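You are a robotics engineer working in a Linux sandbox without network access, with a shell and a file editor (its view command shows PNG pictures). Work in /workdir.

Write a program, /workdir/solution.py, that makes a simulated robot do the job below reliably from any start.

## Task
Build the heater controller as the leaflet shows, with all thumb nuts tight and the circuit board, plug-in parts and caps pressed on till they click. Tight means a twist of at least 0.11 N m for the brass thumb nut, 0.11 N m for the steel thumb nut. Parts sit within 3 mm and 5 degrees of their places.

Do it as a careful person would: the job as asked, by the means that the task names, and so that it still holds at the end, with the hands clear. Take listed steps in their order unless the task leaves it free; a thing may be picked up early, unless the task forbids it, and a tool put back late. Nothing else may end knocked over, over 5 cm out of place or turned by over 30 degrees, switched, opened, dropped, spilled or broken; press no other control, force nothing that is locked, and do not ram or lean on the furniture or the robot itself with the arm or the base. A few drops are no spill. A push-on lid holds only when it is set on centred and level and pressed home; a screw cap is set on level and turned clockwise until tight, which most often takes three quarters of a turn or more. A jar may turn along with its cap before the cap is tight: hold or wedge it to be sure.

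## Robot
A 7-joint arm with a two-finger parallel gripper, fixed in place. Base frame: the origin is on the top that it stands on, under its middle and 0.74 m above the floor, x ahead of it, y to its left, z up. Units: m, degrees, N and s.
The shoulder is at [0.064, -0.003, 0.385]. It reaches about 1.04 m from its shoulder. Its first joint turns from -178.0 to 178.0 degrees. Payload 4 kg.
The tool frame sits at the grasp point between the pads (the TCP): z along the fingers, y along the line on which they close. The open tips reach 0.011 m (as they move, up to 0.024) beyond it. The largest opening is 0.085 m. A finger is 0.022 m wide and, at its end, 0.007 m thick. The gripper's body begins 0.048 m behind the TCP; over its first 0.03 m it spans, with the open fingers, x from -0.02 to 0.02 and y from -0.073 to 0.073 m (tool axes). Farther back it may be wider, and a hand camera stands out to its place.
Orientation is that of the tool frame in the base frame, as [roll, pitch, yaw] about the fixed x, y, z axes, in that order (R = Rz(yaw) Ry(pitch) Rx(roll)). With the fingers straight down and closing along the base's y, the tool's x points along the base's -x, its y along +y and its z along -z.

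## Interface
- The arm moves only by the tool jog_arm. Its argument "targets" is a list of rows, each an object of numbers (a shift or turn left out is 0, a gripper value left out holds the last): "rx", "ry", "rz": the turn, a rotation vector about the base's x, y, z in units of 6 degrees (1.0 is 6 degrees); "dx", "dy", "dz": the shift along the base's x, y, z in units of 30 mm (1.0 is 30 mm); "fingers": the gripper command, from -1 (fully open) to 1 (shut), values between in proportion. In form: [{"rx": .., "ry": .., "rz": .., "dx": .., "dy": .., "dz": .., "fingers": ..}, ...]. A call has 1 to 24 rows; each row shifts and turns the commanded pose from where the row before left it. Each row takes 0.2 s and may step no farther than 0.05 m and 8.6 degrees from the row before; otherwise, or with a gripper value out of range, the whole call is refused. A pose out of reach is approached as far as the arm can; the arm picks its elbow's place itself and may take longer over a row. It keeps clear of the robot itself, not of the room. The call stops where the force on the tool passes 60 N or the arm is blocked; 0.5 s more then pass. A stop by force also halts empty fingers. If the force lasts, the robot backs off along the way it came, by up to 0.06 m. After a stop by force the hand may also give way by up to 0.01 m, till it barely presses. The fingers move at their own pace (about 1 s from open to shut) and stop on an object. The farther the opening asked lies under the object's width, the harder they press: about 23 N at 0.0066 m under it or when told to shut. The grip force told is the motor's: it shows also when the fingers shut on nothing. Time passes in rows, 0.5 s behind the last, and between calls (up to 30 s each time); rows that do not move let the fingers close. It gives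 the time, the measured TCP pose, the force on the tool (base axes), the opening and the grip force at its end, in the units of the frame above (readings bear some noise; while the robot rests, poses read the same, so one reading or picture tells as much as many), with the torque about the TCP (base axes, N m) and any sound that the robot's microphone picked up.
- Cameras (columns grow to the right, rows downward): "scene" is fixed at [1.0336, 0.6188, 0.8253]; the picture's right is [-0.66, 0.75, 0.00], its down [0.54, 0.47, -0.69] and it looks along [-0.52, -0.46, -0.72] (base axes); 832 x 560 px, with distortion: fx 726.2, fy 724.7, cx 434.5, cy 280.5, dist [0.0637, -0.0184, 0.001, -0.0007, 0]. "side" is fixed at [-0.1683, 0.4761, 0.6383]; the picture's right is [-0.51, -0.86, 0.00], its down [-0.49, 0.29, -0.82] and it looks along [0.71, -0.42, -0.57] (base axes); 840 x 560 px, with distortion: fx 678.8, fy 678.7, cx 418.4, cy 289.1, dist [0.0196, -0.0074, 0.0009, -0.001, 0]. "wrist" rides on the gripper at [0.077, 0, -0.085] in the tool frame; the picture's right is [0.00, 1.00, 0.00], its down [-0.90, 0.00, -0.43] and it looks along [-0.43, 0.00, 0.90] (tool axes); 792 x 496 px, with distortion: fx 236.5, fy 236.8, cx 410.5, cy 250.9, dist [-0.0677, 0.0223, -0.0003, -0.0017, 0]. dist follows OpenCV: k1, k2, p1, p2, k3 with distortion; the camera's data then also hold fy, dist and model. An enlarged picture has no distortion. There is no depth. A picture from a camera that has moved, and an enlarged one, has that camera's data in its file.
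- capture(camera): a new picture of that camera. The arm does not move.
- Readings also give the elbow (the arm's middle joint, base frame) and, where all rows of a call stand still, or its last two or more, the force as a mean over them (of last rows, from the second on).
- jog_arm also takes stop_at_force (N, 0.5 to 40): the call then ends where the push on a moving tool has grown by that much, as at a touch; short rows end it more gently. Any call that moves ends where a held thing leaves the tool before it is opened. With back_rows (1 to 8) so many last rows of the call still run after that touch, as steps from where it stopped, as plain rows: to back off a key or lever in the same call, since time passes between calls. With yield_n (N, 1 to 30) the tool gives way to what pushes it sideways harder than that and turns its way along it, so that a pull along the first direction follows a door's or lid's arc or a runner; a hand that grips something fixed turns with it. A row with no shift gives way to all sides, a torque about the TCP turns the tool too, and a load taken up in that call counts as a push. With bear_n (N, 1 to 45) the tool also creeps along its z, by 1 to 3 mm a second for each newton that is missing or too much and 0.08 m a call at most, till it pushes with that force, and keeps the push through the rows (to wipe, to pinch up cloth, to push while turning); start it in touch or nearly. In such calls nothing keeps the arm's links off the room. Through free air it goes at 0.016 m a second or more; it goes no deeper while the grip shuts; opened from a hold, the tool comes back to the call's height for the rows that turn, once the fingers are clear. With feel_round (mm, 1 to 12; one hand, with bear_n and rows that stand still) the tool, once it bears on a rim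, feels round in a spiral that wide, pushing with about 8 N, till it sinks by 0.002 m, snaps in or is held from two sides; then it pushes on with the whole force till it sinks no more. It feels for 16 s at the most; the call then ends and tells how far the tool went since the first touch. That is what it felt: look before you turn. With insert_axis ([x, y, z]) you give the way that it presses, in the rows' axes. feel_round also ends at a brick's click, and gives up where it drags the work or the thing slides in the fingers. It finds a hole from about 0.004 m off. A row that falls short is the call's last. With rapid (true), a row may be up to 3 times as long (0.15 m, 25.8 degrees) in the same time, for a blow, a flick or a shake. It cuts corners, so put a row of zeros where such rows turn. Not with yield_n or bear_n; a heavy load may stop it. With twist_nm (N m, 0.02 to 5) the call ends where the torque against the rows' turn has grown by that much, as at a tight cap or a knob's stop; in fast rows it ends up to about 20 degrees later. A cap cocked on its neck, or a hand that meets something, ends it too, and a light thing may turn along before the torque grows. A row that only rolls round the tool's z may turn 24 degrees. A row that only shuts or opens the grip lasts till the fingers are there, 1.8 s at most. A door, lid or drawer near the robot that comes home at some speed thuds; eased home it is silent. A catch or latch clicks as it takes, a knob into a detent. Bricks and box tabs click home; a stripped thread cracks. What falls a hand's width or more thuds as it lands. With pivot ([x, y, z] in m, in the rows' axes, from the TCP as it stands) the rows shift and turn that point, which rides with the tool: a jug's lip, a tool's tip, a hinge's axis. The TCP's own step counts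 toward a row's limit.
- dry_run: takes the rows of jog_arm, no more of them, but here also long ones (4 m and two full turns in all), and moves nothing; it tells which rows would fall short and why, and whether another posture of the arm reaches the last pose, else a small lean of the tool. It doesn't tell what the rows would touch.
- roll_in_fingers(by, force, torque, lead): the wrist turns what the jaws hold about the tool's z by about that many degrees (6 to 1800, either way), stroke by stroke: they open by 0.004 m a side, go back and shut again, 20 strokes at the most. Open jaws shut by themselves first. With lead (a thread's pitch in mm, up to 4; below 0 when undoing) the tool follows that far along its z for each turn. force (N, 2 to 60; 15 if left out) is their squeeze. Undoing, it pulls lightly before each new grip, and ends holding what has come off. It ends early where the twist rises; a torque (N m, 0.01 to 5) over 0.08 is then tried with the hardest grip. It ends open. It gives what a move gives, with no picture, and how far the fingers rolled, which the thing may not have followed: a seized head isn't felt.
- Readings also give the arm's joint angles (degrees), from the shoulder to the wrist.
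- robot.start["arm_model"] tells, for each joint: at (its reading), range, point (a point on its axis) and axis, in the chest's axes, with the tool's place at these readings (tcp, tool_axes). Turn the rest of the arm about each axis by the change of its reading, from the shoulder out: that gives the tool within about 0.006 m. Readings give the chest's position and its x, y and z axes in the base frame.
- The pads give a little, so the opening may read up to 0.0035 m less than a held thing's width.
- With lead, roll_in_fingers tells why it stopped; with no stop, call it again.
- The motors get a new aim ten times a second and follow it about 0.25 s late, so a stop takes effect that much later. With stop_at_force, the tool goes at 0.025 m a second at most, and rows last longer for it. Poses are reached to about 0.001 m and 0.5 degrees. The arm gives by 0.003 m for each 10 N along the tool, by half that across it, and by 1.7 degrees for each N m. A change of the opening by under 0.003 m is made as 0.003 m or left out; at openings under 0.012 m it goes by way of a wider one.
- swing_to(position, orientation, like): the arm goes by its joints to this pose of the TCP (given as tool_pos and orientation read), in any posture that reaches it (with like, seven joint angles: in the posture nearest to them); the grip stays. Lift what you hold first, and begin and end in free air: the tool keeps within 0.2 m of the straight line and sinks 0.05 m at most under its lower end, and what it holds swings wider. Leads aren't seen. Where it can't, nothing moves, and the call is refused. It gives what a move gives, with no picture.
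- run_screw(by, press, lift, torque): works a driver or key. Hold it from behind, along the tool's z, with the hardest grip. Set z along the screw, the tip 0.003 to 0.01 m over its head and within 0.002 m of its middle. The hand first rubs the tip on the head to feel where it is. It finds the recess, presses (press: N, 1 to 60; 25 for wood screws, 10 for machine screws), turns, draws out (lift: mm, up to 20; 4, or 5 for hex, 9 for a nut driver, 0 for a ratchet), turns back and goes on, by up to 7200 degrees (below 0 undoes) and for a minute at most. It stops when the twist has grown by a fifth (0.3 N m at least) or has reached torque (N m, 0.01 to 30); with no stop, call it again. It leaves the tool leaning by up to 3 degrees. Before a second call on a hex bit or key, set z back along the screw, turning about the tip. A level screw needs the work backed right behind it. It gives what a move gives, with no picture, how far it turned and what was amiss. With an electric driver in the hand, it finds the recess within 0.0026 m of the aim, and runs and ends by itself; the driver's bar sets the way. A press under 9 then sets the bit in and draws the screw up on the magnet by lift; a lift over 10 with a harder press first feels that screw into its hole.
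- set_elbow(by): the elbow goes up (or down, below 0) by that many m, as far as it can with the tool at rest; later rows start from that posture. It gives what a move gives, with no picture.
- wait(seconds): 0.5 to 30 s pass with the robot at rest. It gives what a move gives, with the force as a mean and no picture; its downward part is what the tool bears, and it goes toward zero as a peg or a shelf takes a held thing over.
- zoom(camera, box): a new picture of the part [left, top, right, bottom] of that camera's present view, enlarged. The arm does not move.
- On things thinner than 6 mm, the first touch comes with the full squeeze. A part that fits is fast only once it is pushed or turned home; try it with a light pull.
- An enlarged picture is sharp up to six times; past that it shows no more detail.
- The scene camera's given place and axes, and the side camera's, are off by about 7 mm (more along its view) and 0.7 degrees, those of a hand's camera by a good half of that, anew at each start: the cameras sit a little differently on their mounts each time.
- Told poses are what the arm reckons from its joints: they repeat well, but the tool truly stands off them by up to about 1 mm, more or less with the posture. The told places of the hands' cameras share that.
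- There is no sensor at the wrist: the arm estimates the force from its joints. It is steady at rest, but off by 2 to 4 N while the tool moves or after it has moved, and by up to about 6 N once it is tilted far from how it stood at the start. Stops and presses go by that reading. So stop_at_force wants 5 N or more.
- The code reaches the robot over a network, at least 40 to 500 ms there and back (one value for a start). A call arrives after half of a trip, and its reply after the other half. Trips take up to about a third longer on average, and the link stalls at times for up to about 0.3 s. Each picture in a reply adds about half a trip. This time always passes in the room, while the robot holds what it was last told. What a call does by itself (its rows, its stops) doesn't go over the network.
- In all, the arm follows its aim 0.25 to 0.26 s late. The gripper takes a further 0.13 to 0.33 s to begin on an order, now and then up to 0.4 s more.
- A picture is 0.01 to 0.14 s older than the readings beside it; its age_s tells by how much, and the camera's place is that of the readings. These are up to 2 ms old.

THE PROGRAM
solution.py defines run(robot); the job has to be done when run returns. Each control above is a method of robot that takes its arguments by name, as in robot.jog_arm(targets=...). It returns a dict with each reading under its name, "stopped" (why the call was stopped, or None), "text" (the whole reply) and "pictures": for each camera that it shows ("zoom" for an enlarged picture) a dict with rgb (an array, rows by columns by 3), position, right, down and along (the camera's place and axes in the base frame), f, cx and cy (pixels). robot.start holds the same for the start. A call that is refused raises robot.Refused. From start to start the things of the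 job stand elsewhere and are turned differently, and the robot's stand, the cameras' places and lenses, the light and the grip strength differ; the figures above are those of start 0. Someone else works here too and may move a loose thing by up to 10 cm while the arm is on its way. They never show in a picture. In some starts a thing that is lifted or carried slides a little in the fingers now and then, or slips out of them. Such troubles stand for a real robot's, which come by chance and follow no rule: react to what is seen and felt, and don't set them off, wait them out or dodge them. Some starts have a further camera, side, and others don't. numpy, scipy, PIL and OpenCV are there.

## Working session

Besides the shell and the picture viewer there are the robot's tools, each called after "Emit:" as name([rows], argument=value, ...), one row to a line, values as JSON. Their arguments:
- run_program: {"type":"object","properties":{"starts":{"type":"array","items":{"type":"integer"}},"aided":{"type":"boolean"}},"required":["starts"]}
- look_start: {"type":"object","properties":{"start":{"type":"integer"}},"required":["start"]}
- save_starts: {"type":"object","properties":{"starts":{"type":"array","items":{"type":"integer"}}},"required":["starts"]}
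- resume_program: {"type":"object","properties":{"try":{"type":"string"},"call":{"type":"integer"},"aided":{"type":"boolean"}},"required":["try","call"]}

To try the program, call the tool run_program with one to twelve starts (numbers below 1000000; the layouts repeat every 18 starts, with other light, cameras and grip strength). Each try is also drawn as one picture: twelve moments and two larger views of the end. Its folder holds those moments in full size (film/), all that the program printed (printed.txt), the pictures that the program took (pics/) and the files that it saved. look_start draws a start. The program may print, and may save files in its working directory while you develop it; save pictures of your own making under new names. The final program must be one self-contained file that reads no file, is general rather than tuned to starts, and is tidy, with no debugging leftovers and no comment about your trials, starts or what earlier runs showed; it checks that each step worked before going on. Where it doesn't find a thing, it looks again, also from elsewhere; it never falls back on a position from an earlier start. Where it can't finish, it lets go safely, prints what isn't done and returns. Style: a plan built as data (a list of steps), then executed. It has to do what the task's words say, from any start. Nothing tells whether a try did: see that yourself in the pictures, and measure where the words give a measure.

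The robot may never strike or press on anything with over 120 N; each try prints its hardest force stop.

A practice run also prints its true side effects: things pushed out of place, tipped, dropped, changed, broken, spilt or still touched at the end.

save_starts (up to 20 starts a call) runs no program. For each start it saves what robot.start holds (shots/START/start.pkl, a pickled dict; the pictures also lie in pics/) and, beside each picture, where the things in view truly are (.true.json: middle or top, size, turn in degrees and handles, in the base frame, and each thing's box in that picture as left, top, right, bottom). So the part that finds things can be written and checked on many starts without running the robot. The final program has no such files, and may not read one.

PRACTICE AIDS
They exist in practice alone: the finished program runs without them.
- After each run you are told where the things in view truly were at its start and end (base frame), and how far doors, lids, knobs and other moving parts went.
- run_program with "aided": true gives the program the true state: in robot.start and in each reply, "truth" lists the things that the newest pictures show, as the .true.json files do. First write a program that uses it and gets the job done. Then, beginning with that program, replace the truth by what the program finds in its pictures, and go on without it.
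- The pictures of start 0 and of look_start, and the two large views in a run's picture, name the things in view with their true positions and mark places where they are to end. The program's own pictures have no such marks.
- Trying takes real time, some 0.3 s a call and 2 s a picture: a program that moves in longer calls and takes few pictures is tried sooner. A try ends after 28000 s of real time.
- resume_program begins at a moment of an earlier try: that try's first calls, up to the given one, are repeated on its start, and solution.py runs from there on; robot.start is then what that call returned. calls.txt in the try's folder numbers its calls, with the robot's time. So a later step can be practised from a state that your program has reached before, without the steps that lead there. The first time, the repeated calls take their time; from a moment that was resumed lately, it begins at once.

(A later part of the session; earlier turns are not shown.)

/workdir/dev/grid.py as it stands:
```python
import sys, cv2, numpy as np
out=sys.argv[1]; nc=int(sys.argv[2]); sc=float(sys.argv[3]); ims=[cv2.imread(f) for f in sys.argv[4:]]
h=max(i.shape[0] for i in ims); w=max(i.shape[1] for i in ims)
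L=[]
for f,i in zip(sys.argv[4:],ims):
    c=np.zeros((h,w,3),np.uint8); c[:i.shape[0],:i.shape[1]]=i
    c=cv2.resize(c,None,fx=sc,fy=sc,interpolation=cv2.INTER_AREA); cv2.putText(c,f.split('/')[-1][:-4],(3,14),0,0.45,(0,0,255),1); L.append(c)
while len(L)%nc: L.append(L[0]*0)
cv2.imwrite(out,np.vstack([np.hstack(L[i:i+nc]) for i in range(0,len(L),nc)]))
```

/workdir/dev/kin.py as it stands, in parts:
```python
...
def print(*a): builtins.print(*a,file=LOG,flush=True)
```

```bash
mkdir -p /workdir/src; cd /workdir; cat > src/10_geometry.py <<'EOF'
"""Builds the heater controller that the leaflet shows.

Things are found by fitting their known edges to pictures of the hand camera. Grasps are chosen by a
small planner that checks reach and clearance. Lengths are in metres unless they are marked with MM.
"""
import itertools
from dataclasses import dataclass, field

import cv2
import numpy as np
from scipy.spatial.transform import Rotation

MM = 1e-3
UP = np.array([0.0, 0.0, 1.0])


# ------------------------------------------------------------------------------------------ frames

def frame(position=(0, 0, 0), rotation=None):
    pose = np.eye(4)
    pose[:3, 3] = position
    if rotation is not None:
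        pose[:3, :3] = rotation
    return pose


def shift(x=0.0, y=0.0, z=0.0):
    return frame((x, y, z))


def turn(axis, degrees):
    """A turn about the frame's x, y or z."""
    i, j = {"x": (1, 2), "y": (2, 0), "z": (0, 1)}[axis]
    c, s = np.cos(np.radians(degrees)), np.sin(np.radians(degrees))
    pose = np.eye(4)
    pose[i, i], pose[i, j], pose[j, i], pose[j, j] = c, -s, s, c
    return pose


def inverse(pose):
    return frame(-pose[:3, :3].T @ pose[:3, 3], pose[:3, :3].T)


def apply(pose, points):
    return np.asarray(points) @ pose[:3, :3].T + pose[:3, 3]


def unit(vectors):
    return vectors / np.maximum(np.linalg.norm(vectors, axis=-1, keepdims=True), 1e-12)


def nudged(pose, step):
    """The pose shifted by step[:3] and turned about its own origin by step[3:], in the outer axes."""
    return frame(pose[:3, 3] + step[:3], cv2.Rodrigues(np.array(step[3:], float))[0] @ pose[:3, :3])


def difference(pose, other):
    """The step that nudges other to pose."""
    spin = Rotation.from_matrix(pose[:3, :3] @ other[:3, :3].T).as_rotvec()
    return np.r_[pose[:3, 3] - other[:3, 3], spin]


def apart(pose, other):
    """Distance and angle (degrees) between two poses."""
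    step = difference(pose, other)
    return np.linalg.norm(step[:3]), np.degrees(np.linalg.norm(step[3:]))


def heading(pose):
    return np.degrees(np.arctan2(pose[1, 0], pose[0, 0]))


def lean(pose):
    return np.degrees(np.arccos(np.clip(pose[2, 2], -1, 1)))


def wrapped(degrees):
    return (degrees + 180.0) % 360.0 - 180.0


def hand_down(yaw, tilt=0.0):
    """Fingers down with the camera on the side of yaw; a positive tilt raises the camera's side."""
    return turn("z", yaw) @ turn("y", -tilt) @ turn("x", 180)


# ------------------------------------------------------------------------------------------ shapes

class Shape:
    """Edges (for seeing) and solids (for hiding and clearance) of a rigid thing, drawn in millimetres."""

    def __init__(self, pitch):
        self.pitch = pitch
        self.edges = np.zeros((0, 13))    # point, direction, the two faces' normals, rounding
        self.solids = np.zeros((0, 7))    # centre, half sizes, 1 for an upright cylinder

    def _add(self, points, direction, normal, other, rounding=0.0):
        columns = [np.broadcast_to(c, points.shape) for c in (points * MM, direction, normal, other)]
        self.edges = np.vstack([self.edges, np.hstack(columns + [np.full((len(points), 1), rounding * MM)])])

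    def line(self, a, b, normal, other=None, rounding=0.0):
        a, b = np.array(a, float), np.array(b, float)
        count = max(2, round(np.linalg.norm(b - a) / self.pitch))
        along = (np.arange(count)[:, None] + 1.0) / (count + 1)
        self._add(a + along * (b - a), unit(b - a), normal, normal if other is None else other, rounding)
        return self

    def ring(self, x, y, z, diameter, facing=1, rim=False):
        count = max(12, round(np.pi * diameter / self.pitch))
        angle = np.arange(count) * 2 * np.pi / count
        out = np.column_stack([np.cos(angle), np.sin(angle), 0 * angle])
        self._add(out * diameter / 2 + (x, y, z), np.cross(UP, out), facing * UP, out if rim else facing * UP)
        return self

    def patch(self, x, y, z, length, width):
        corners = [(x + i * length / 2, y + j * width / 2, z) for i, j in ((-1, -1), (1, -1), (1, 1), (-1, 1))]
        for a, b in zip(corners, corners[1:] + corners[:1]):
            self.line(a, b, UP)
        return self

    def solid(self, x, y, low, high, length, width, cylinder=False):
        row = np.array([x, y, (low + high) / 2, length / 2, width / 2, (high - low) / 2]) * MM
        self.solids = np.vstack([self.solids, np.r_[row, cylinder]])
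        return self

    def box(self, x, y, low, high, length, width, rounding=0.0, foot=True):
        centre = np.array([x, y, (low + high) / 2])
        half = np.array([length, width, high - low]) / 2 - rounding
        for axis, i, j in itertools.product(range(3), (-1, 1), (-1, 1)):
            along, normal, other = np.roll(np.eye(3), -axis, axis=0) * [[1], [i], [j]]
            if foot or min(normal[2], other[2]) >= 0:
                middle = centre + half * (normal + other)
                self.line(middle - half * along, middle + half * along, normal, other, rounding)
        return self.solid(x, y, low, high, length, width)

    def cylinder(self, x, y, low, high, diameter, chamfer=0.0, foot=False):
        self.ring(x, y, high, diameter - 2 * chamfer, rim=True)
        if foot:
            self.ring(x, y, low, diameter - 2 * chamfer, facing=-1, rim=True)
        for i, j in itertools.product((-1, 1), (-1, 1)):
            self.line((x, y, low + chamfer), (x, y, high - chamfer), (i, 0, 0), (0, j, 0), diameter / 2)
        return self.solid(x, y, low, high, diameter, diameter, cylinder=True)

    def outline(self, eye):
        """Edge points, their directions and whether they face an eye at this place."""
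        point, direction, normal, other = np.split(self.edges[:, :12], 4, axis=1)
        rounding = self.edges[:, 12]
        sight = unit(eye - point)
        a, b = np.sum(normal * sight, 1), np.sum(other * sight, 1)
        bulge = unit(normal * np.abs(b)[:, None] + other * np.abs(a)[:, None])
        facing = np.where(rounding > 0, a * b < 0, np.maximum(a, b) > 0.08)
        return point + rounding[:, None] * bulge, direction, facing

    def hides(self, points, eye, grown):
        """Whether the solids, grown by that much, stand between each point and the eye."""
        if not len(self.solids) or not len(points):
            return np.zeros(len(points), bool)
        half = np.maximum(self.solids[:, 3:6] + grown, 1e-5)
        origin = points[:, None] - self.solids[:, :3]
        ray = (eye - points)[:, None] + 1e-12
        near, far = np.sort([(-half - origin) / ray, (half - origin) / ray], axis=0)
        near, far = np.maximum(near.max(2), 0), np.minimum(far.min(2), 1)
        closest = -np.sum(origin[..., :2] * ray[..., :2], 2) / np.sum(ray[..., :2] ** 2, 2)
        at = origin[..., :2] + np.clip(closest, near, np.maximum(near, far))[..., None] * ray[..., :2]
        inside = (self.solids[:, 6] == 0) | (np.linalg.norm(at, axis=2) < half[:, 0])
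        return ((near < far) & inside).any(1)

    def distance(self, points):
        """Each point's distance from the nearest solid; below zero inside."""
        gap = np.abs(points[:, None] - self.solids[:, :3]) - self.solids[:, 3:6]
        round_ = self.solids[:, 6] > 0
        radial = np.linalg.norm(points[:, None, :2] - self.solids[round_, :2], axis=2)
        gap[:, round_, 0], gap[:, round_, 1] = radial - self.solids[round_, 3], -1.0
        return (np.linalg.norm(np.maximum(gap, 0), axis=2) + np.minimum(gap.max(2), 0)).min(1)

    def corners(self):
        signs = np.array(list(itertools.product((-1, 1), repeat=3)))
        return (self.solids[:, None, :3] + signs * self.solids[:, None, 3:6]).reshape(-1, 3)
EOF
cat > dev/meas.py <<'EOF'
import pickle, glob, sys
exec(open('/workdir/src/10_geometry.py').read())
from scipy.optimize import least_squares
s_,c_=np.sin(np.radians(25.5)),np.cos(np.radians(25.5))
MOUNT=frame((0.0768,0,-0.0847),np.array([[0,1,0],[-c_,0,-s_],[-s_,0,c_]]).T)
def tip(w): return 0.011+np.sqrt(.0575**2-(.037-(.0854-w)/2)**2)-.044
def grip_shape(w):
    s=Shape(3); t=tip(w)/MM; h=w/2/MM
    for k in (-1,1):
        s.solid(0,k*(h+4),t-38,t,22,8).solid(0,k*(h+12),t-50,t-6,15,16).solid(0,k*(h/2+25),-75,t-38,40,h+50)
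    return s.solid(0,0,-150,-62,75,85)
class V:
    def __init__(s,f):
        c=pickle.load(open(f,'rb')); s.name=f; s.c=c
        R=Rotation.from_matrix(np.column_stack([c['right'],c['down'],c['along']])).as_matrix()
        s.tool=frame(c['position'],R)@inverse(MOUNT); s.f=c['f']; s.cx=c['cx']; s.cy=c['cy']; s.rgb=c['rgb']; s.w=c['width']
        if 'dist' in c:
            K=np.array([[c['f'],0,c['cx']],[0,c['fy'],c['cy']],[0,0,1]]); K2=K.copy(); K2[1,1]=c['f']
            s.rgb=cv2.undistort(s.rgb,K,np.array(c['dist']),None,K2)
        s.img=cv2.GaussianBlur(s.rgb.astype(np.float32),(0,0),0.8)
    def proj(s,cam,P):
        q=apply(inverse(cam),P); return s.f*q[:,:2]/q[:,2:]+(s.cx,s.cy)
def search(v,uv,n,S):
    off=np.arange(-S,S+1,dtype=float); t=np.column_stack([-n[:,1],n[:,0]]); pr=0
    for k in (-1.5,0,1.5):
        g=(uv[:,None]+off[None,:,None]*n[:,None]+k*t[:,None]).astype(np.float32)
        pr=pr+cv2.remap(v.img,g[...,0],g[...,1],cv2.INTER_LINEAR,borderMode=cv2.BORDER_REPLICATE)/3
    m=np.linalg.norm(pr[:,2:]-pr[:,:-2],axis=2)/2; o=off[2:-2]
    a,b,c=m[:,:-2],m[:,1:-1],m[:,2:]
    pk=(b>a)&(b>=c)&(b>3.0); sub=0.5*(a-c)/np.where(pk,a-2*b+c,-1)
    sc=np.where(pk,np.sqrt(b)*np.exp(-0.5*(o/(S/2.0))**2),0); i=sc.argmax(1); r=np.arange(len(uv))
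    return o[i]+sub[r,i], sc[r,i]>0
def measure(build,par,free,views,X0=np.zeros(6),freeX=False,scales=(12,8,6,5,4,4),vs=(0.0005,0.001),out=None,hand=None):
    """build(par)->list of (shape,pose); hand(par,w)-> shape in tool frame"""
    par=dict(par); X=np.array(X0,float); dv=np.zeros((len(views),6))
    def cam(i,X,dv): return nudged(views[i].tool,dv[i])@nudged(MOUNT,X)
    def pts(items,p,i,X,dv,eyes=None):
        c=cam(i,X,dv); it=list(items)
        if hand: it=it+[(hand(p,views[i].w),nudged(views[i].tool,dv[i]))]
        o=[(sh.outline(apply(inverse(T),c[:3,3])),T) for sh,T in it]
        return c,np.vstack([apply(T,a[0]) for a,T in o]),np.vstack([a[1]@T[:3,:3].T for a,T in o]),np.concatenate([a[2] for a,T in o]),it
    global round
    import builtins
    for S in scales:
        counts=[]
        def rec(x): counts.append(builtins.round(x)); return counts[-1]
        round=rec; items=build(par); frozen=list(counts); round=builtins.round
        def rebuild(p):
            global round
            it=iter(frozen); round=lambda x: next(it); r=build(p); round=builtins.round; return r
        C=[]
        for i,v in enumerate(views):
            c,P,D,ok,it=pts(items,par,i,X,dv); nown=sum(len(s.edges) for s,T in items)
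            for sh,T in it: ok&=~sh.hides(apply(inverse(T),P),apply(inverse(T),c[:3,3]),-0.0003)
            ok[:nown]&=~grip_shape(v.w).hides(apply(inverse(v.tool),P[:nown]),apply(inverse(v.tool),c[:3,3]),0.002)
            uv=v.proj(c,P); t=v.proj(c,P+1e-3*D)-uv; ok&=np.linalg.norm(t,axis=1)>0.25*v.f*1e-3/np.linalg.norm(P-c[:3,3],axis=1); t=unit(t); n=np.column_stack([-t[:,1],t[:,0]])
            H,W=v.img.shape[:2]; ok&=(uv[:,0]>3)&(uv[:,0]<W-3)&(uv[:,1]>3)&(uv[:,1]<H-3)&(apply(inverse(c),P)[:,2]>0.02)
            idx=np.flatnonzero(ok)
            if len(idx)==0: C.append((idx,np.zeros((0,2)),np.zeros((0,2)),uv[idx],np.zeros(0,bool))); continue
            d,g=search(v,uv[idx],n[idx],S+2)
            C.append((idx[g],n[idx][g],(uv[idx]+d[:,None]*n[idx])[g],uv[idx],g))
        nf=len(free); nx=6*freeX
        def unpack(x):
            p=dict(par); p.update({k:par[k]+x[j] for j,k in enumerate(free)})
            return p,(X+x[nf:nf+6]*1e-3 if freeX else X),dv+x[nf+nx:].reshape(-1,6)*1e-3
        def rv(items,p,i,X_,dv_):
            c,P,_,_,_=pts(items,p,i,X_,dv_); idx,n,tg=C[i][:3]
            return np.sum((views[i].proj(c,P[idx])-tg)*n,1)
        x=np.zeros(nf+nx+6*len(views)); r0=[rv(items,par,i,X,dv) for i in range(len(views))]; off=np.cumsum([0]+[len(r) for r in r0]); r=np.concatenate(r0)
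        J=np.zeros((len(r),len(x)))
        for j in range(len(x)):
            e=x.copy(); e[j]=0.02; p,X_,dv_=unpack(e); it=rebuild(p) if j<nf else items
            for i in (range(len(views)) if j<nf+nx else [(j-nf-nx)//6]): J[off[i]:off[i+1],j]=(rv(it,p,i,X_,dv_)-r0[i])/0.02
        pw=np.r_[np.full(nf,0.3),np.full(nx,0.1),np.tile([1e-3/vs[0]]*3+[1e-3/vs[1]]*3,len(views))*3]; pr=np.r_[np.zeros(nf+nx),dv.ravel()*1e3]
        for k in range(10):
            w=1/(1+((r+J@x)/(S/6))**2)
            x=-np.linalg.solve(J.T@(w[:,None]*J)+np.diag(pw**2),J.T@(w*r)+pw**2*pr)
        par,X,dv=unpack(x)
    rr=r+J@x
    print('n',len(r),'med',np.median(np.abs(rr)).round(2),'X',np.round(X*1e3,2).tolist(),'dv rms',np.round(dv.std(0)*1e3,2).tolist())
    print({k:float(np.round(par[k],2)) for k in free})
    if out:
        for i,v in enumerate(views):
            im=cv2.resize(v.rgb[:,:,::-1],None,fx=2,fy=2); idx,n,tg,uv,g=C[i]; e=np.full(len(uv),9.); e[g]=np.abs(rr[off[i]:off[i+1]])
            for (a,b),k in zip(uv,e): cv2.circle(im,(int(round(2*a+.5)),int(round(2*b+.5))),2,(0,255,0) if k<0.8 else (0,0,255),-1)
            cv2.imwrite(f'{out}{i}.png',im)
    return par,X,dv
def at(p,k,z=None): return shift(p[k+'x']*MM,p[k+'y']*MM,p[k+'z']*MM)@turn('z',p.get(k+'a',0))@turn('y',p.get(k+'b',0))@turn('x',p.get(k+'c',0))
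EOF
cat > dev/m_base.py <<'EOF'
exec(open('/workdir/dev/meas.py').read())
def build(p):
    s=Shape(2.5); g=type('G',(),p)
    s.box(0,0,-g.th,0,2*g.L,2*g.W)
    for i,j in itertools.product((-1,1),(-1,1)):
        X,Y=g.PL,g.PW; a=g.post; h=g.H; s0,s1,d=g.s0,g.s1,g.sd
        poly=[(0,0),(a,0),(a,s0),(d,s0),(d,s1),(a,s1),(a,a),(s1,a),(s1,d),(s0,d),(s0,a),(0,a)]
        P=[np.array([i*(X-u),j*(Y-v),h]) for u,v in poly]
        N=[unit(np.cross(b-a_,UP))*i*j for a_,b in zip(P,P[1:]+P[:1])]
        for k in range(len(P)):
            s.line(P[k],P[(k+1)%len(P)],UP,N[k])
            if k not in (3,4,8,9): s.line(P[k]-h*UP,P[k],N[k],N[k-1])
        s.solid(i*(X-a/2),j*(Y-a/2),0,h,a,a)
        if i==j: s.cylinder(i*g.nx,j*g.ny,h,g.nh,g.nd,g.nc)
    for k in (-1,1): s.cylinder(g.sx,g.sy+k*g.sp/2,0,g.sh,g.sdia,g.sc)
    for x in (g.k1,g.k2):
        s.box(x,g.ky,0,g.bh,g.bw,g.bw,rounding=g.br,foot=False); s.cylinder(x,g.ky,g.bh,g.kh,g.kd,g.kc)
    for i,j in itertools.product((-1,1),(-1,1)):
        s.cylinder(g.px+i*g.pl/2,g.py+j*g.pw/2,0,g.oh,g.od)
        if (i,j)!=(1,-1): s.cylinder(g.px+i*g.pl/2,g.py+j*g.pw/2,g.oh,g.ph,g.pd,g.pc)
    return [(s,at(p,'B'))]
def hand(p,w):
    s=Shape(2.0); t=tip(w)/MM+p['ft']; h=w/2/MM+p['fo']
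    for k in (-1,1):
        ys=(k*h,k*(h+p['fth']))
        s.line((p['fx'],ys[1],t-34),(p['fx'],ys[1],t-6),(1,0,0))
        s.line((p['fx'],k*(h+p['fr']),t-34),(p['fx'],k*(h+p['fr']),t-6),(1,0,0))
        s.line((-p['fx2'],ys[0],t-34),(-p['fx2'],ys[0],t-6),(1,0,0))
        s.line((-6,ys[0],t),(6,ys[0],t),(1,0,0))
    return s
par=dict(Bx=523.,By=-9.,Bz=14.,Ba=0.,th=3.,L=95.,W=65.,PL=94.5,PW=64.5,post=17.,H=51.,s0=4.5,s1=9.,sd=11.,nx=87.,ny=58.,nh=65.,nd=5.,nc=1.,sx=48.5,sy=0.,sp=47.6,sh=44.,sdia=4.5,sc=0.7,k1=-57.,k2=-13.,ky=33.,bh=22.,bw=18.,br=0.8,kh=66.,kd=6.,kc=1.,px=-31.,py=-20.5,pl=74.,pw=44.,oh=9.,od=9.,ph=16.,pd=4.,pc=0.8,ft=0.,fo=0.,fth=7.,fx=11.,fx2=11.,fr=1.3)
if __name__=='__main__':
    views=[V(f'runs/005_start0/base{i}.pkl') for i in range(11)]
    X=np.zeros(6); X[:3]=MOUNT[:3,:3]@[0.001,0.0025,0.0003]; X[3:]=MOUNT[:3,:3]@[0.0093,0.0027,0.0009]
    par,X,dv=measure(build,par,['Bx','By','Bz','Ba','L','W','PL','PW','H','bh','bw'],views,X,True,scales=(10,8,6))
    par,X,dv=measure(build,par,[k for k in par if k[0]!='f'],views,X,True,scales=(8,8,6,6,5,4,4,3),out='dev/ob')
    print(np.round(dv*1e3,2)); pickle.dump((par,X),open('dev/base_par.pkl','wb'))
EOF
time python3 dev/m_base.py
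```

```text
n 10382 med 1.08 X [-2.95, 1.68, -1.78, -4.82, 13.01, 9.67] dv rms [0.15, 0.13, 0.28, 0.26, 0.18, 0.23]
{'Bx': 523.05, 'By': -9.26, 'Bz': 16.86, 'Ba': -0.34, 'L': 95.33, 'W': 64.65, 'PL': 95.4, 'PW': 65.97, 'H': 50.91, 'bh': 28.14, 'bw': 17.7}
n 10501 med 0.19 X [-1.47, 0.84, -1.4, -7.99, 6.43, 8.88] dv rms [0.1, 0.05, 0.14, 0.1, 0.09, 0.21]
{'Bx': 522.1, 'By': -9.53, 'Bz': 17.74, 'Ba': -0.15, 'th': 0.22, 'L': 94.53, 'W': 64.3, 'PL': 94.93, 'PW': 64.92, 'post': 15.83, 'H': 50.4, 's0': 2.97, 's1': 6.81, 'sd': 10.89, 'nx': 87.41, 'ny': 58.46, 'nh': 64.45, 'nd': 1.8, 'nc': -0.47, 'sx': 49.95, 'sy': -0.02, 'sp': 48.04, 'sh': 41.36, 'sdia': 4.45, 'sc': 0.86, 'k1': -56.06, 'k2': -12.04, 'ky': 34.0, 'bh': 26.69, 'bw': 17.87, 'br': 1.05, 'kh': 63.68, 'kd': 5.94, 'kc': 0.99, 'px': -30.08, 'py': -19.98, 'pl': 74.03, 'pw': 44.04, 'oh': 8.25, 'od': 9.0, 'ph': 16.26, 'pd': 2.03, 'pc': 1.01}
[[-0.21 -0.03 -0.11 -0.25  0.3   0.13]
 [ 0.02  0.06  0.05  0.06  0.14  0.25]
 [ 0.15 -0.02  0.22 -0.05  0.06  0.32]
 [-0.03  0.   -0.    0.02  0.11 -0.03]
 [ 0.05  0.02  0.1  -0.04  0.02  0.02]
 [-0.15 -0.    0.04 -0.11  0.2  -0.19]
 [-0.06  0.    0.12 -0.11  0.29  0.26]
 [ 0.13 -0.09 -0.26 -0.2   0.09 -0.07]
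 [ 0.05  0.09  0.05 -0.1   0.09 -0.22]
 [-0.01 -0.05  0.02 -0.02  0.13 -0.22]
 [ 0.07  0.02 -0.22 -0.25  0.11 -0.27]]
real	0m10.664s
user	0m11.989s
sys	0m0.268s
```

View /workdir/dev/ob8.png

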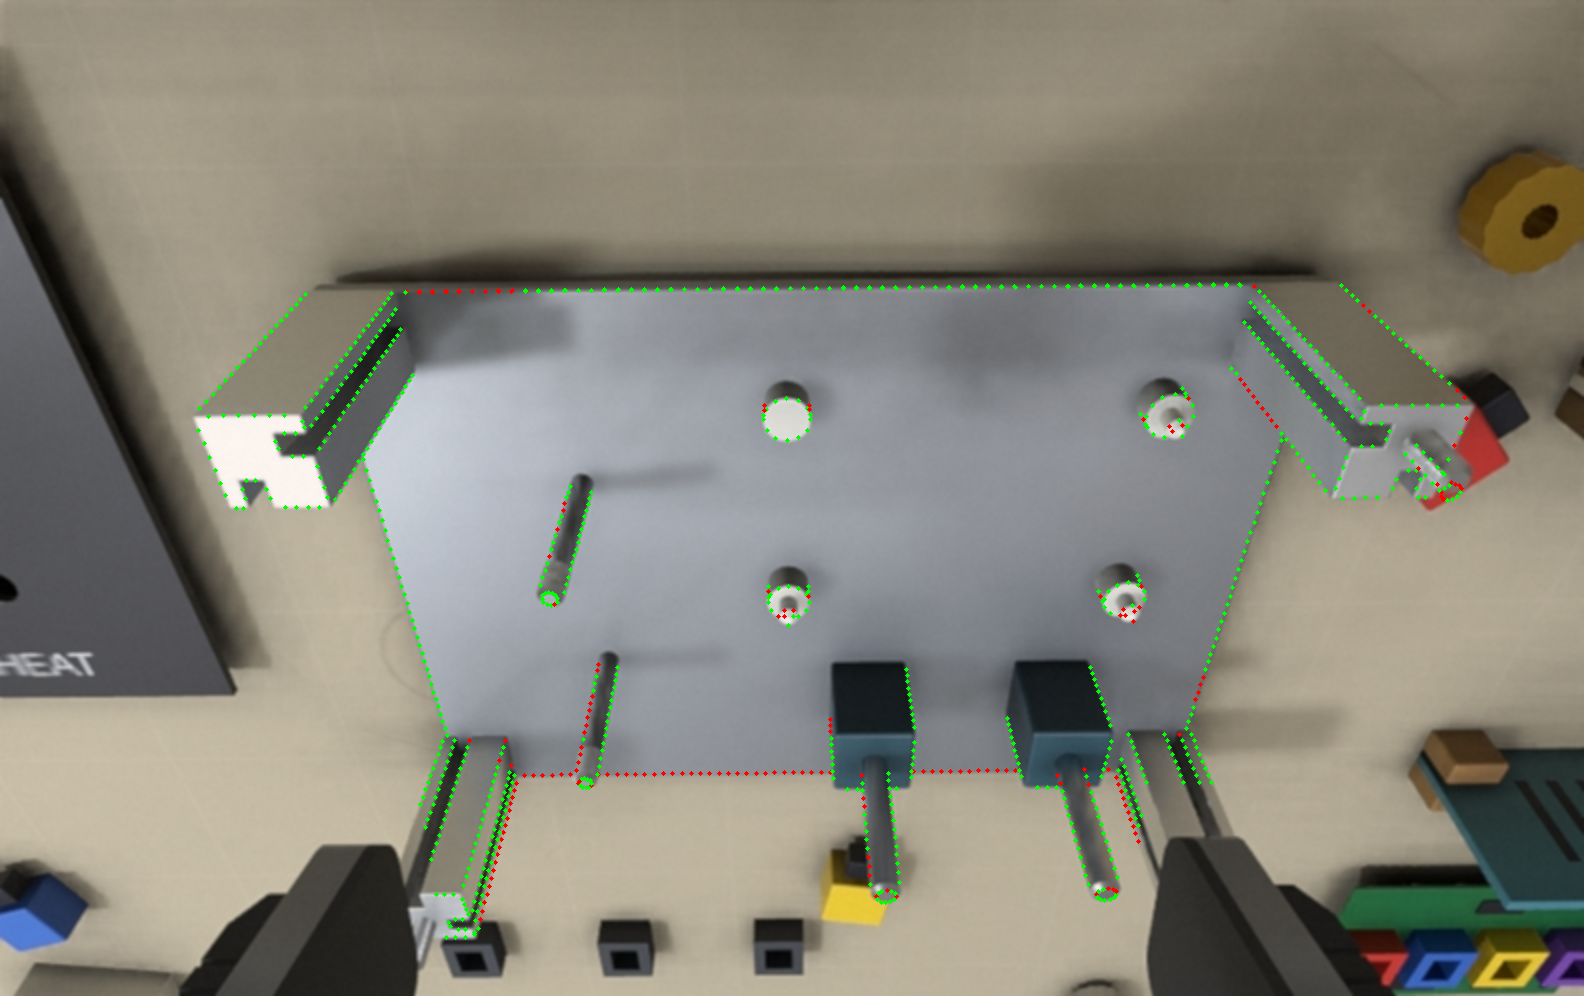

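```bash
cd /workdir; cat > dev/m_base2.py <<'EOF'
__name__='x'
exec(open('/workdir/dev/m_base.py').read().replace("s.box(0,0,-g.th,0,2*g.L,2*g.W)","s.box(0,0,-g.th,0,2*g.L,2*g.W,rounding=g.plr)"))
par,X=pickle.load(open('dev/base_par.pkl','rb'))
par.update(th=3.,plr=0.8,L=95.,W=65.,nd=4.5,nc=0.9,nh=62.,pd=4.,pc=1.,ph=15.,nx=88.,ny=58.)
views=[V(f'runs/005_start0/base{i}.pkl') for i in range(11)]
par,X,dv=measure(build,par,[k for k in par if k[0]!='f'],views,X,True,scales=(6,6,5,4,4,3,3),out='dev/ob')
pickle.dump((par,X),open('dev/base_par2.pkl','wb'))
fv=[V(f'runs/005_start0/fz{w}.pkl') for w in (85,60,40,18)]
print([v.w for v in fv])
for v in fv:
    p2,_,_=measure(lambda p:[],par,['ft','fo','fth','fx','fx2','fr'],[v],X,False,scales=(10,8,6,4,3),hand=hand,out='dev/of%d_'%(v.w*1000))
EOF
python3 dev/m_base2.py; python3 - <<'EOF'
import cv2,numpy as np,glob
f=sorted(glob.glob('/workdir/dev/of*_0.png')); print(f)
cv2.imwrite('/workdir/dev/t.png',np.vstack([cv2.imread(f[-1])[200:760],cv2.imread(f[0])[120:620]]))
EOF
```

```text
n 10362 med 0.2 X [-1.42, 0.83, -1.36, -8.04, 6.15, 8.83] dv rms [0.11, 0.05, 0.13, 0.09, 0.07, 0.2]
{'Bx': 522.1, 'By': -9.53, 'Bz': 18.79, 'Ba': -0.15, 'th': 6.38, 'L': 94.47, 'W': 64.24, 'PL': 94.93, 'PW': 64.92, 'post': 15.83, 'H': 49.33, 's0': 2.97, 's1': 6.81, 'sd': 10.89, 'nx': 87.9, 'ny': 57.78, 'nh': 60.18, 'nd': 3.26, 'nc': 0.6, 'sx': 49.94, 'sy': -0.02, 'sp': 48.03, 'sh': 40.3, 'sdia': 4.46, 'sc': 0.86, 'k1': -56.06, 'k2': -12.04, 'ky': 34.0, 'bh': 25.65, 'bw': 17.87, 'br': 1.05, 'kh': 62.64, 'kd': 5.94, 'kc': 0.99, 'px': -30.07, 'py': -19.98, 'pl': 74.01, 'pw': 44.03, 'oh': 7.22, 'od': 9.0, 'ph': 15.22, 'pd': 2.02, 'pc': 1.01, 'plr': 1.14}
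[0.0851, 0.0604, 0.0403, 0.0182]
n 92 med 0.09 X [-1.42, 0.83, -1.36, -8.04, 6.15, 8.83] dv rms [0.0, 0.0, 0.0, 0.0, 0.0, 0.0]
{'ft': -12.28, 'fo': -5.13, 'fth': 5.11, 'fx': 19.81, 'fx2': 0.28, 'fr': 0.72}
n 96 med 0.08 X [-1.42, 0.83, -1.36, -8.04, 6.15, 8.83] dv rms [0.0, 0.0, 0.0, 0.0, 0.0, 0.0]
{'ft': -11.11, 'fo': -3.12, 'fth': 6.13, 'fx': 17.25, 'fx2': 2.08, 'fr': 1.53}
n 96 med 0.06 X [-1.42, 0.83, -1.36, -8.04, 6.15, 8.83] dv rms [0.0, 0.0, 0.0, 0.0, 0.0, 0.0]
{'ft': -9.82, 'fo': -1.71, 'fth': 6.63, 'fx': 15.08, 'fx2': 3.56, 'fr': 1.87}
n 96 med 0.05 X [-1.42, 0.83, -1.36, -8.04, 6.15, 8.83] dv rms [0.0, 0.0, 0.0, 0.0, 0.0, 0.0]
{'ft': -8.63, 'fo': -0.63, 'fth': 6.63, 'fx': 13.65, 'fx2': 4.51, 'fr': 1.76}
['/workdir/dev/of18_0.png', '/workdir/dev/of40_0.png', '/workdir/dev/of60_0.png', '/workdir/dev/of85_0.png']
```

View /workdir/dev/t.png

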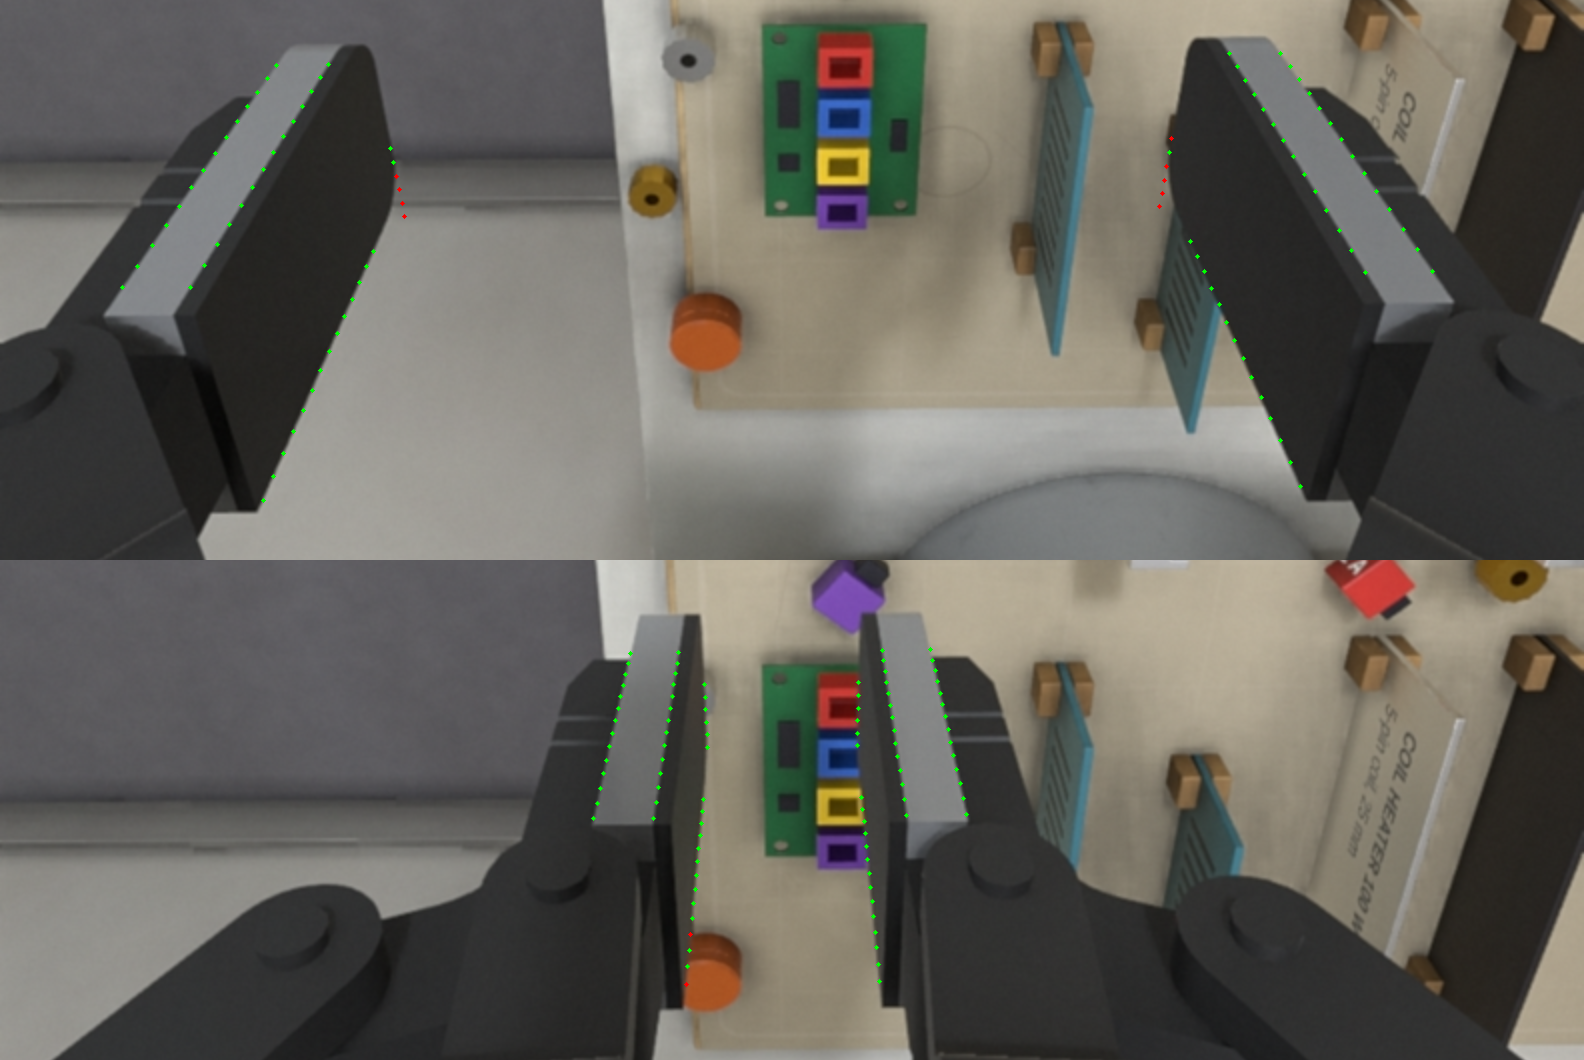

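```bash
cd /workdir; cat > dev/m_parts.py <<'EOF'
exec(open('/workdir/dev/meas.py').read())
bp,X=pickle.load(open('dev/base_par2.pkl','rb'))
def G(p): return type('G',(),p)
D='runs/005_start0/'
def hand(p,w):
    s=Shape(2.0); g=G(p); t=tip(w)/MM+g.ft; h=w/2/MM+g.fo
    for k in (-1,1):
        s.line((g.fx,k*(h+g.fth),t-36),(g.fx,k*(h+g.fth),t-8),(1,0,0))
        s.line((g.fx,k*(h+g.fr),t-36),(g.fx,k*(h+g.fr),t-8),(1,0,0))
        s.line((-g.fx2,k*h,t-36),(-g.fx2,k*h,t-8),(1,0,0))
        s.line((-4,k*h,t),(4,k*h,t),(1,0,0))
        s.line((g.fx,k*(h+g.fr),t-g.fl),(g.fx,k*(h+g.fth),t-g.fl),(1,0,0))
        s.line((-g.fx2,k*(h-0.5),t-g.fl2),(-g.fx2,k*(h+2.5),t-g.fl2),(1,0,0))
    return s
which=sys.argv[1:]
if 'f' in which:
    p=dict(ft=0.,fo=0.,fth=7.,fx=11.,fx2=11.,fr=1.5,fl=37.5,fl2=37.5)
    fv=[V(D+f'fz{w}.pkl') for w in (85,60,40,18)]
    p,_,_=measure(lambda p:[],p,list(p),fv,X,False,scales=(10,8,6,4,3,3),hand=hand,out='dev/of')
    for v in fv: measure(lambda p:[],p,['fo','ft'],[v],X,False,scales=(4,3,3),hand=hand)
if 'pcb' in which:
    def b(p):
        g=G(p); s=Shape(1.5).box(0,0,-g.th,0,g.L,g.W,foot=False)
        for i,j in ((-1,-1),(-1,1),(1,1)): s.ring(i*g.hx,j*g.hy,0,g.hd)
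        for k in range(4):
            x=g.x0+(k-1.5)*g.pitch; s.box(x,g.y0,0,g.sh,g.sl,g.sw,foot=False).patch(x,g.y0,g.sh,g.ml,g.mw)
        return [(s,at(p,'P'))]
    p=dict(Px=322.,Py=130.,Pz=21.,Pa=0.,th=1.6,L=84.,W=56.,hx=37.,hy=22.,hd=5.,x0=0.,y0=0.,pitch=20.,sh=9.,sl=15.,sw=17.,ml=9.,mw=11.)
    vs=[V(D+f'pcb{i}.pkl') for i in range(4)]
    p,_,_=measure(b,p,['Px','Py','Pz','Pa'],vs,X,scales=(14,10,8))
    p,_,dv=measure(b,p,list(p),vs,X,scales=(10,8,6,5,4,3),out='dev/op')
if 'lid' in which:
    def b(p):
        g=G(p); s=Shape(3).box(0,0,-g.th,0,g.L,g.W,foot=False)
        for k in (-1,1): s.ring(k*g.hx,k*g.hy,0,g.hd)
        for x in (g.k1,g.k2): s.ring(x,g.ky,0,g.kd)
        s.box(g.bx,g.by,0,g.bh,g.bl,g.bw,rounding=g.br,foot=False).patch(g.bx,g.by,g.bh,g.dl,g.dw)
        return [(s,at(p,'P'))]
    p=dict(Px=760.,Py=-45.,Pz=22.,Pa=0.,th=2.5,L=194.,W=134.,hx=88.,hy=58.,hd=6.,k1=-56.,k2=-12.,ky=34.,kd=8.,bx=5.,by=-10.,bh=14.,bl=56.,bw=28.,br=1.5,dl=46.,dw=20.)
    vs=[V(D+f'lid{i}.pkl') for i in range(4)]
    p,_,_=measure(b,p,['Px','Py','Pz','Pa','bx','by'],vs,X,scales=(14,10,8))
    p,_,dv=measure(b,p,list(p),vs,X,scales=(10,8,6,5,4,3),out='dev/ol')
if 'relay' in which:
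    def b(p):
        g=G(p); s=Shape(1.5).box(0,0,-g.th,0,g.L,g.W,foot=False).patch(0,g.y0,0,g.dl,g.dw)
        for k in (-1,1): s.ring(0,k*g.hy,0,g.hd)
        for i,j in itertools.product((-1,1),(-1,1)): s.cylinder(i*g.sx,j*g.sy,0,g.sh,g.sd)
        return [(s,at(p,'P'))]
    p=dict(Px=759.,Py=179.,Pz=30.,Pa=172.,th=18.,L=43.,W=60.,y0=0.,dl=37.,dw=25.,hy=24.,hd=6.,sx=14.,sy=21.,sh=1.5,sd=6.5)
    vs=[V(D+f'relay{i}.pkl') for i in range(3)]
    p,_,_=measure(b,p,['Px','Py','Pz','Pa'],vs,X,scales=(16,10,8))
    p,_,dv=measure(b,p,list(p),vs,X,scales=(12,10,8,6,5,4,3),out='dev/or')
if 'sink' in which:
    def b(p):
        g=G(p); s=Shape(1.5).box(0,0,-g.th,0,g.L,g.W)
        for k in (-1,1): s.ring(0,k*g.hy,0,g.hd)
        return [(s,at(p,'P'))]
    p=dict(Px=883.5,Py=109.,Pz=23.,Pa=-100.,Pc=-14.,Pb=0.,th=3.,L=48.,W=80.,hy=24.,hd=6.5)
    vs=[V(D+f'sink{i}.pkl') for i in range(3)]
    p,_,_=measure(b,p,['Px','Py','Pz','Pa','Pb','Pc'],vs,X,scales=(20,16,10,8))
    p,_,dv=measure(b,p,list(p),vs,X,scales=(12,10,8,6,5,4,3),out='dev/os')
if 'hold' in which:
    def b(p):
        g=G(p); s=Shape(1.2)
        for k in range(4):
            x=(k-1.5)*g.pitch; s.box(x,0,0,g.sh,g.sl,g.sw,foot=False).patch(x,0,g.sh,g.ml,g.mw)
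        return [(s,at(p,'P'))]
    p=dict(Px=602.,Py=135.,Pz=11.,Pa=0.,pitch=45.,sh=8.,sl=16.,sw=18.,ml=9.,mw=11.)
    vs=[V(D+f'hold{i}.pkl') for i in range(3)]
    v=vs[0]; c=v.tool@nudged(MOUNT,X); m=(v.rgb.max(2)<90).astype(np.uint8); n,l,st,ce=cv2.connectedComponentsWithStats(m)
    for a,u in zip(st,ce):
        if 500<a[4]<9000:
            r=c[:3,:3]@[(u[0]-v.cx)/v.f,(u[1]-v.cy)/v.f,1]; print(a[4],np.round((c[:3,3]+r*(0.016-c[2,3])/r[2])*1e3,1))
    p,_,_=measure(b,p,['Px','Py','pitch','Pa'],vs,X,scales=(20,16,10,8))
    p,_,dv=measure(b,p,[k for k in p if k!='Pz'],vs,X,scales=(12,10,8,6,5,4,3),out='dev/oh')
EOF
python3 dev/m_parts.py f pcb lid relay sink hold; python3 dev/grid.py dev/t.png 2 0.5 dev/{of1,op3,ol3,or1,os1,oh0}.png
```

```text
n 408 med 0.3 X [-1.42, 0.83, -1.36, -8.04, 6.15, 8.83] dv rms [0.0, 0.0, 0.0, 0.0, 0.0, 0.0]
{'ft': -0.57, 'fo': -0.02, 'fth': 6.66, 'fx': 10.99, 'fx2': 10.69, 'fr': 1.57, 'fl': 37.15, 'fl2': 37.3}
n 102 med 0.66 X [-1.42, 0.83, -1.36, -8.04, 6.15, 8.83] dv rms [0.0, 0.0, 0.0, 0.0, 0.0, 0.0]
{'fo': 0.1, 'ft': -0.5}
n 102 med 0.42 X [-1.42, 0.83, -1.36, -8.04, 6.15, 8.83] dv rms [0.0, 0.0, 0.0, 0.0, 0.0, 0.0]
{'fo': -0.07, 'ft': -0.48}
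n 102 med 0.28 X [-1.42, 0.83, -1.36, -8.04, 6.15, 8.83] dv rms [0.0, 0.0, 0.0, 0.0, 0.0, 0.0]
{'fo': -0.04, 'ft': -0.58}
n 102 med 0.17 X [-1.42, 0.83, -1.36, -8.04, 6.15, 8.83] dv rms [0.0, 0.0, 0.0, 0.0, 0.0, 0.0]
{'fo': 0.0, 'ft': -0.59}
n 2177 med 1.19 X [-1.42, 0.83, -1.36, -8.04, 6.15, 8.83] dv rms [0.22, 0.12, 0.06, 0.1, 0.11, 0.1]
{'Px': 321.98, 'Py': 130.5, 'Pz': 20.68, 'Pa': -0.12}
n 2186 med 0.12 X [-1.42, 0.83, -1.36, -8.04, 6.15, 8.83] dv rms [0.16, 0.1, 0.06, 0.02, 0.13, 0.03]
{'Px': 321.98, 'Py': 130.51, 'Pz': 20.79, 'Pa': -0.14, 'th': 1.6, 'L': 83.85, 'W': 55.79, 'hx': 36.91, 'hy': 21.97, 'hd': 4.98, 'x0': -0.05, 'y0': -0.03, 'pitch': 20.97, 'sh': 9.35, 'sl': 15.75, 'sw': 17.74, 'ml': 8.62, 'mw': 10.62}
n 1374 med 0.29 X [-1.42, 0.83, -1.36, -8.04, 6.15, 8.83] dv rms [0.1, 0.09, 0.1, 0.05, 0.06, 0.05]
{'Px': 760.0, 'Py': -44.41, 'Pz': 21.91, 'Pa': -0.13, 'bx': 6.61, 'by': -8.7}
n 1361 med 0.13 X [-1.42, 0.83, -1.36, -8.04, 6.15, 8.83] dv rms [0.1, 0.08, 0.09, 0.03, 0.06, 0.04]
{'Px': 760.01, 'Py': -44.4, 'Pz': 21.8, 'Pa': -0.14, 'th': 2.5, 'L': 194.17, 'W': 133.86, 'hx': 89.05, 'hy': 58.96, 'hd': 6.35, 'k1': -55.92, 'k2': -11.96, 'ky': 33.89, 'kd': 8.28, 'bx': 6.89, 'by': -8.04, 'bh': 14.79, 'bl': 53.99, 'bw': 29.19, 'br': 1.93, 'dl': 46.05, 'dw': 21.86}
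n 919 med 0.53 X [-1.42, 0.83, -1.36, -8.04, 6.15, 8.83] dv rms [0.11, 0.1, 0.03, 0.1, 0.03, 0.03]
{'Px': 758.9, 'Py': 179.47, 'Pz': 31.0, 'Pa': 171.33}
n 911 med 0.17 X [-1.42, 0.83, -1.36, -8.04, 6.15, 8.83] dv rms [0.1, 0.07, 0.05, 0.04, 0.03, 0.03]
{'Px': 758.93, 'Py': 179.51, 'Pz': 31.69, 'Pa': 171.33, 'th': 18.0, 'L': 42.75, 'W': 59.78, 'y0': 0.04, 'dl': 35.91, 'dw': 25.91, 'hy': 23.96, 'hd': 6.04, 'sx': 14.96, 'sy': 21.96, 'sh': 0.1, 'sd': 6.89}
n 756 med 0.5 X [-1.42, 0.83, -1.36, -8.04, 6.15, 8.83] dv rms [0.14, 0.37, 0.16, 0.06, 0.07, 0.2]
{'Px': 883.57, 'Py': 109.61, 'Pz': 21.3, 'Pa': -100.09, 'Pb': -2.68, 'Pc': -13.67}
n 754 med 0.23 X [-1.42, 0.83, -1.36, -8.04, 6.15, 8.83] dv rms [0.14, 0.08, 0.12, 0.02, 0.04, 0.1]
{'Px': 883.03, 'Py': 109.61, 'Pz': 22.49, 'Pa': -100.17, 'Pc': -13.95, 'Pb': -2.57, 'th': 3.99, 'L': 47.61, 'W': 79.65, 'hy': 24.01, 'hd': 6.29}
1022 [671.  178.4  16. ]
1366 [622.2 138.5  16. ]
1586 [670.2 137.8  16. ]
3863 [532.8 135.6  16. ]
3632 [579.4 135.6  16. ]
1089 [630.2 134.1  16. ]
1065 [679.4 134.1  16. ]
1332 [668.5  49.6  16. ]
2925 [526.8  55.   16. ]
637 [458.1  57.8  16. ]
n 1013 med 0.63 X [-1.42, 0.83, -1.36, -8.04, 6.15, 8.83] dv rms [0.19, 0.34, 0.14, 0.11, 0.02, 0.06]
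{'Px': 603.1, 'Py': 135.5, 'pitch': 44.76, 'Pa': -0.16}
n 793 med 0.19 X [-1.42, 0.83, -1.36, -8.04, 6.15, 8.83] dv rms [0.32, 0.32, 0.14, 0.12, 0.12, 0.03]
{'Px': 603.15, 'Py': 135.5, 'Pa': -0.15, 'pitch': 44.92, 'sh': 7.5, 'sl': 15.76, 'sw': 19.89, 'ml': 8.78, 'mw': 10.81}
```

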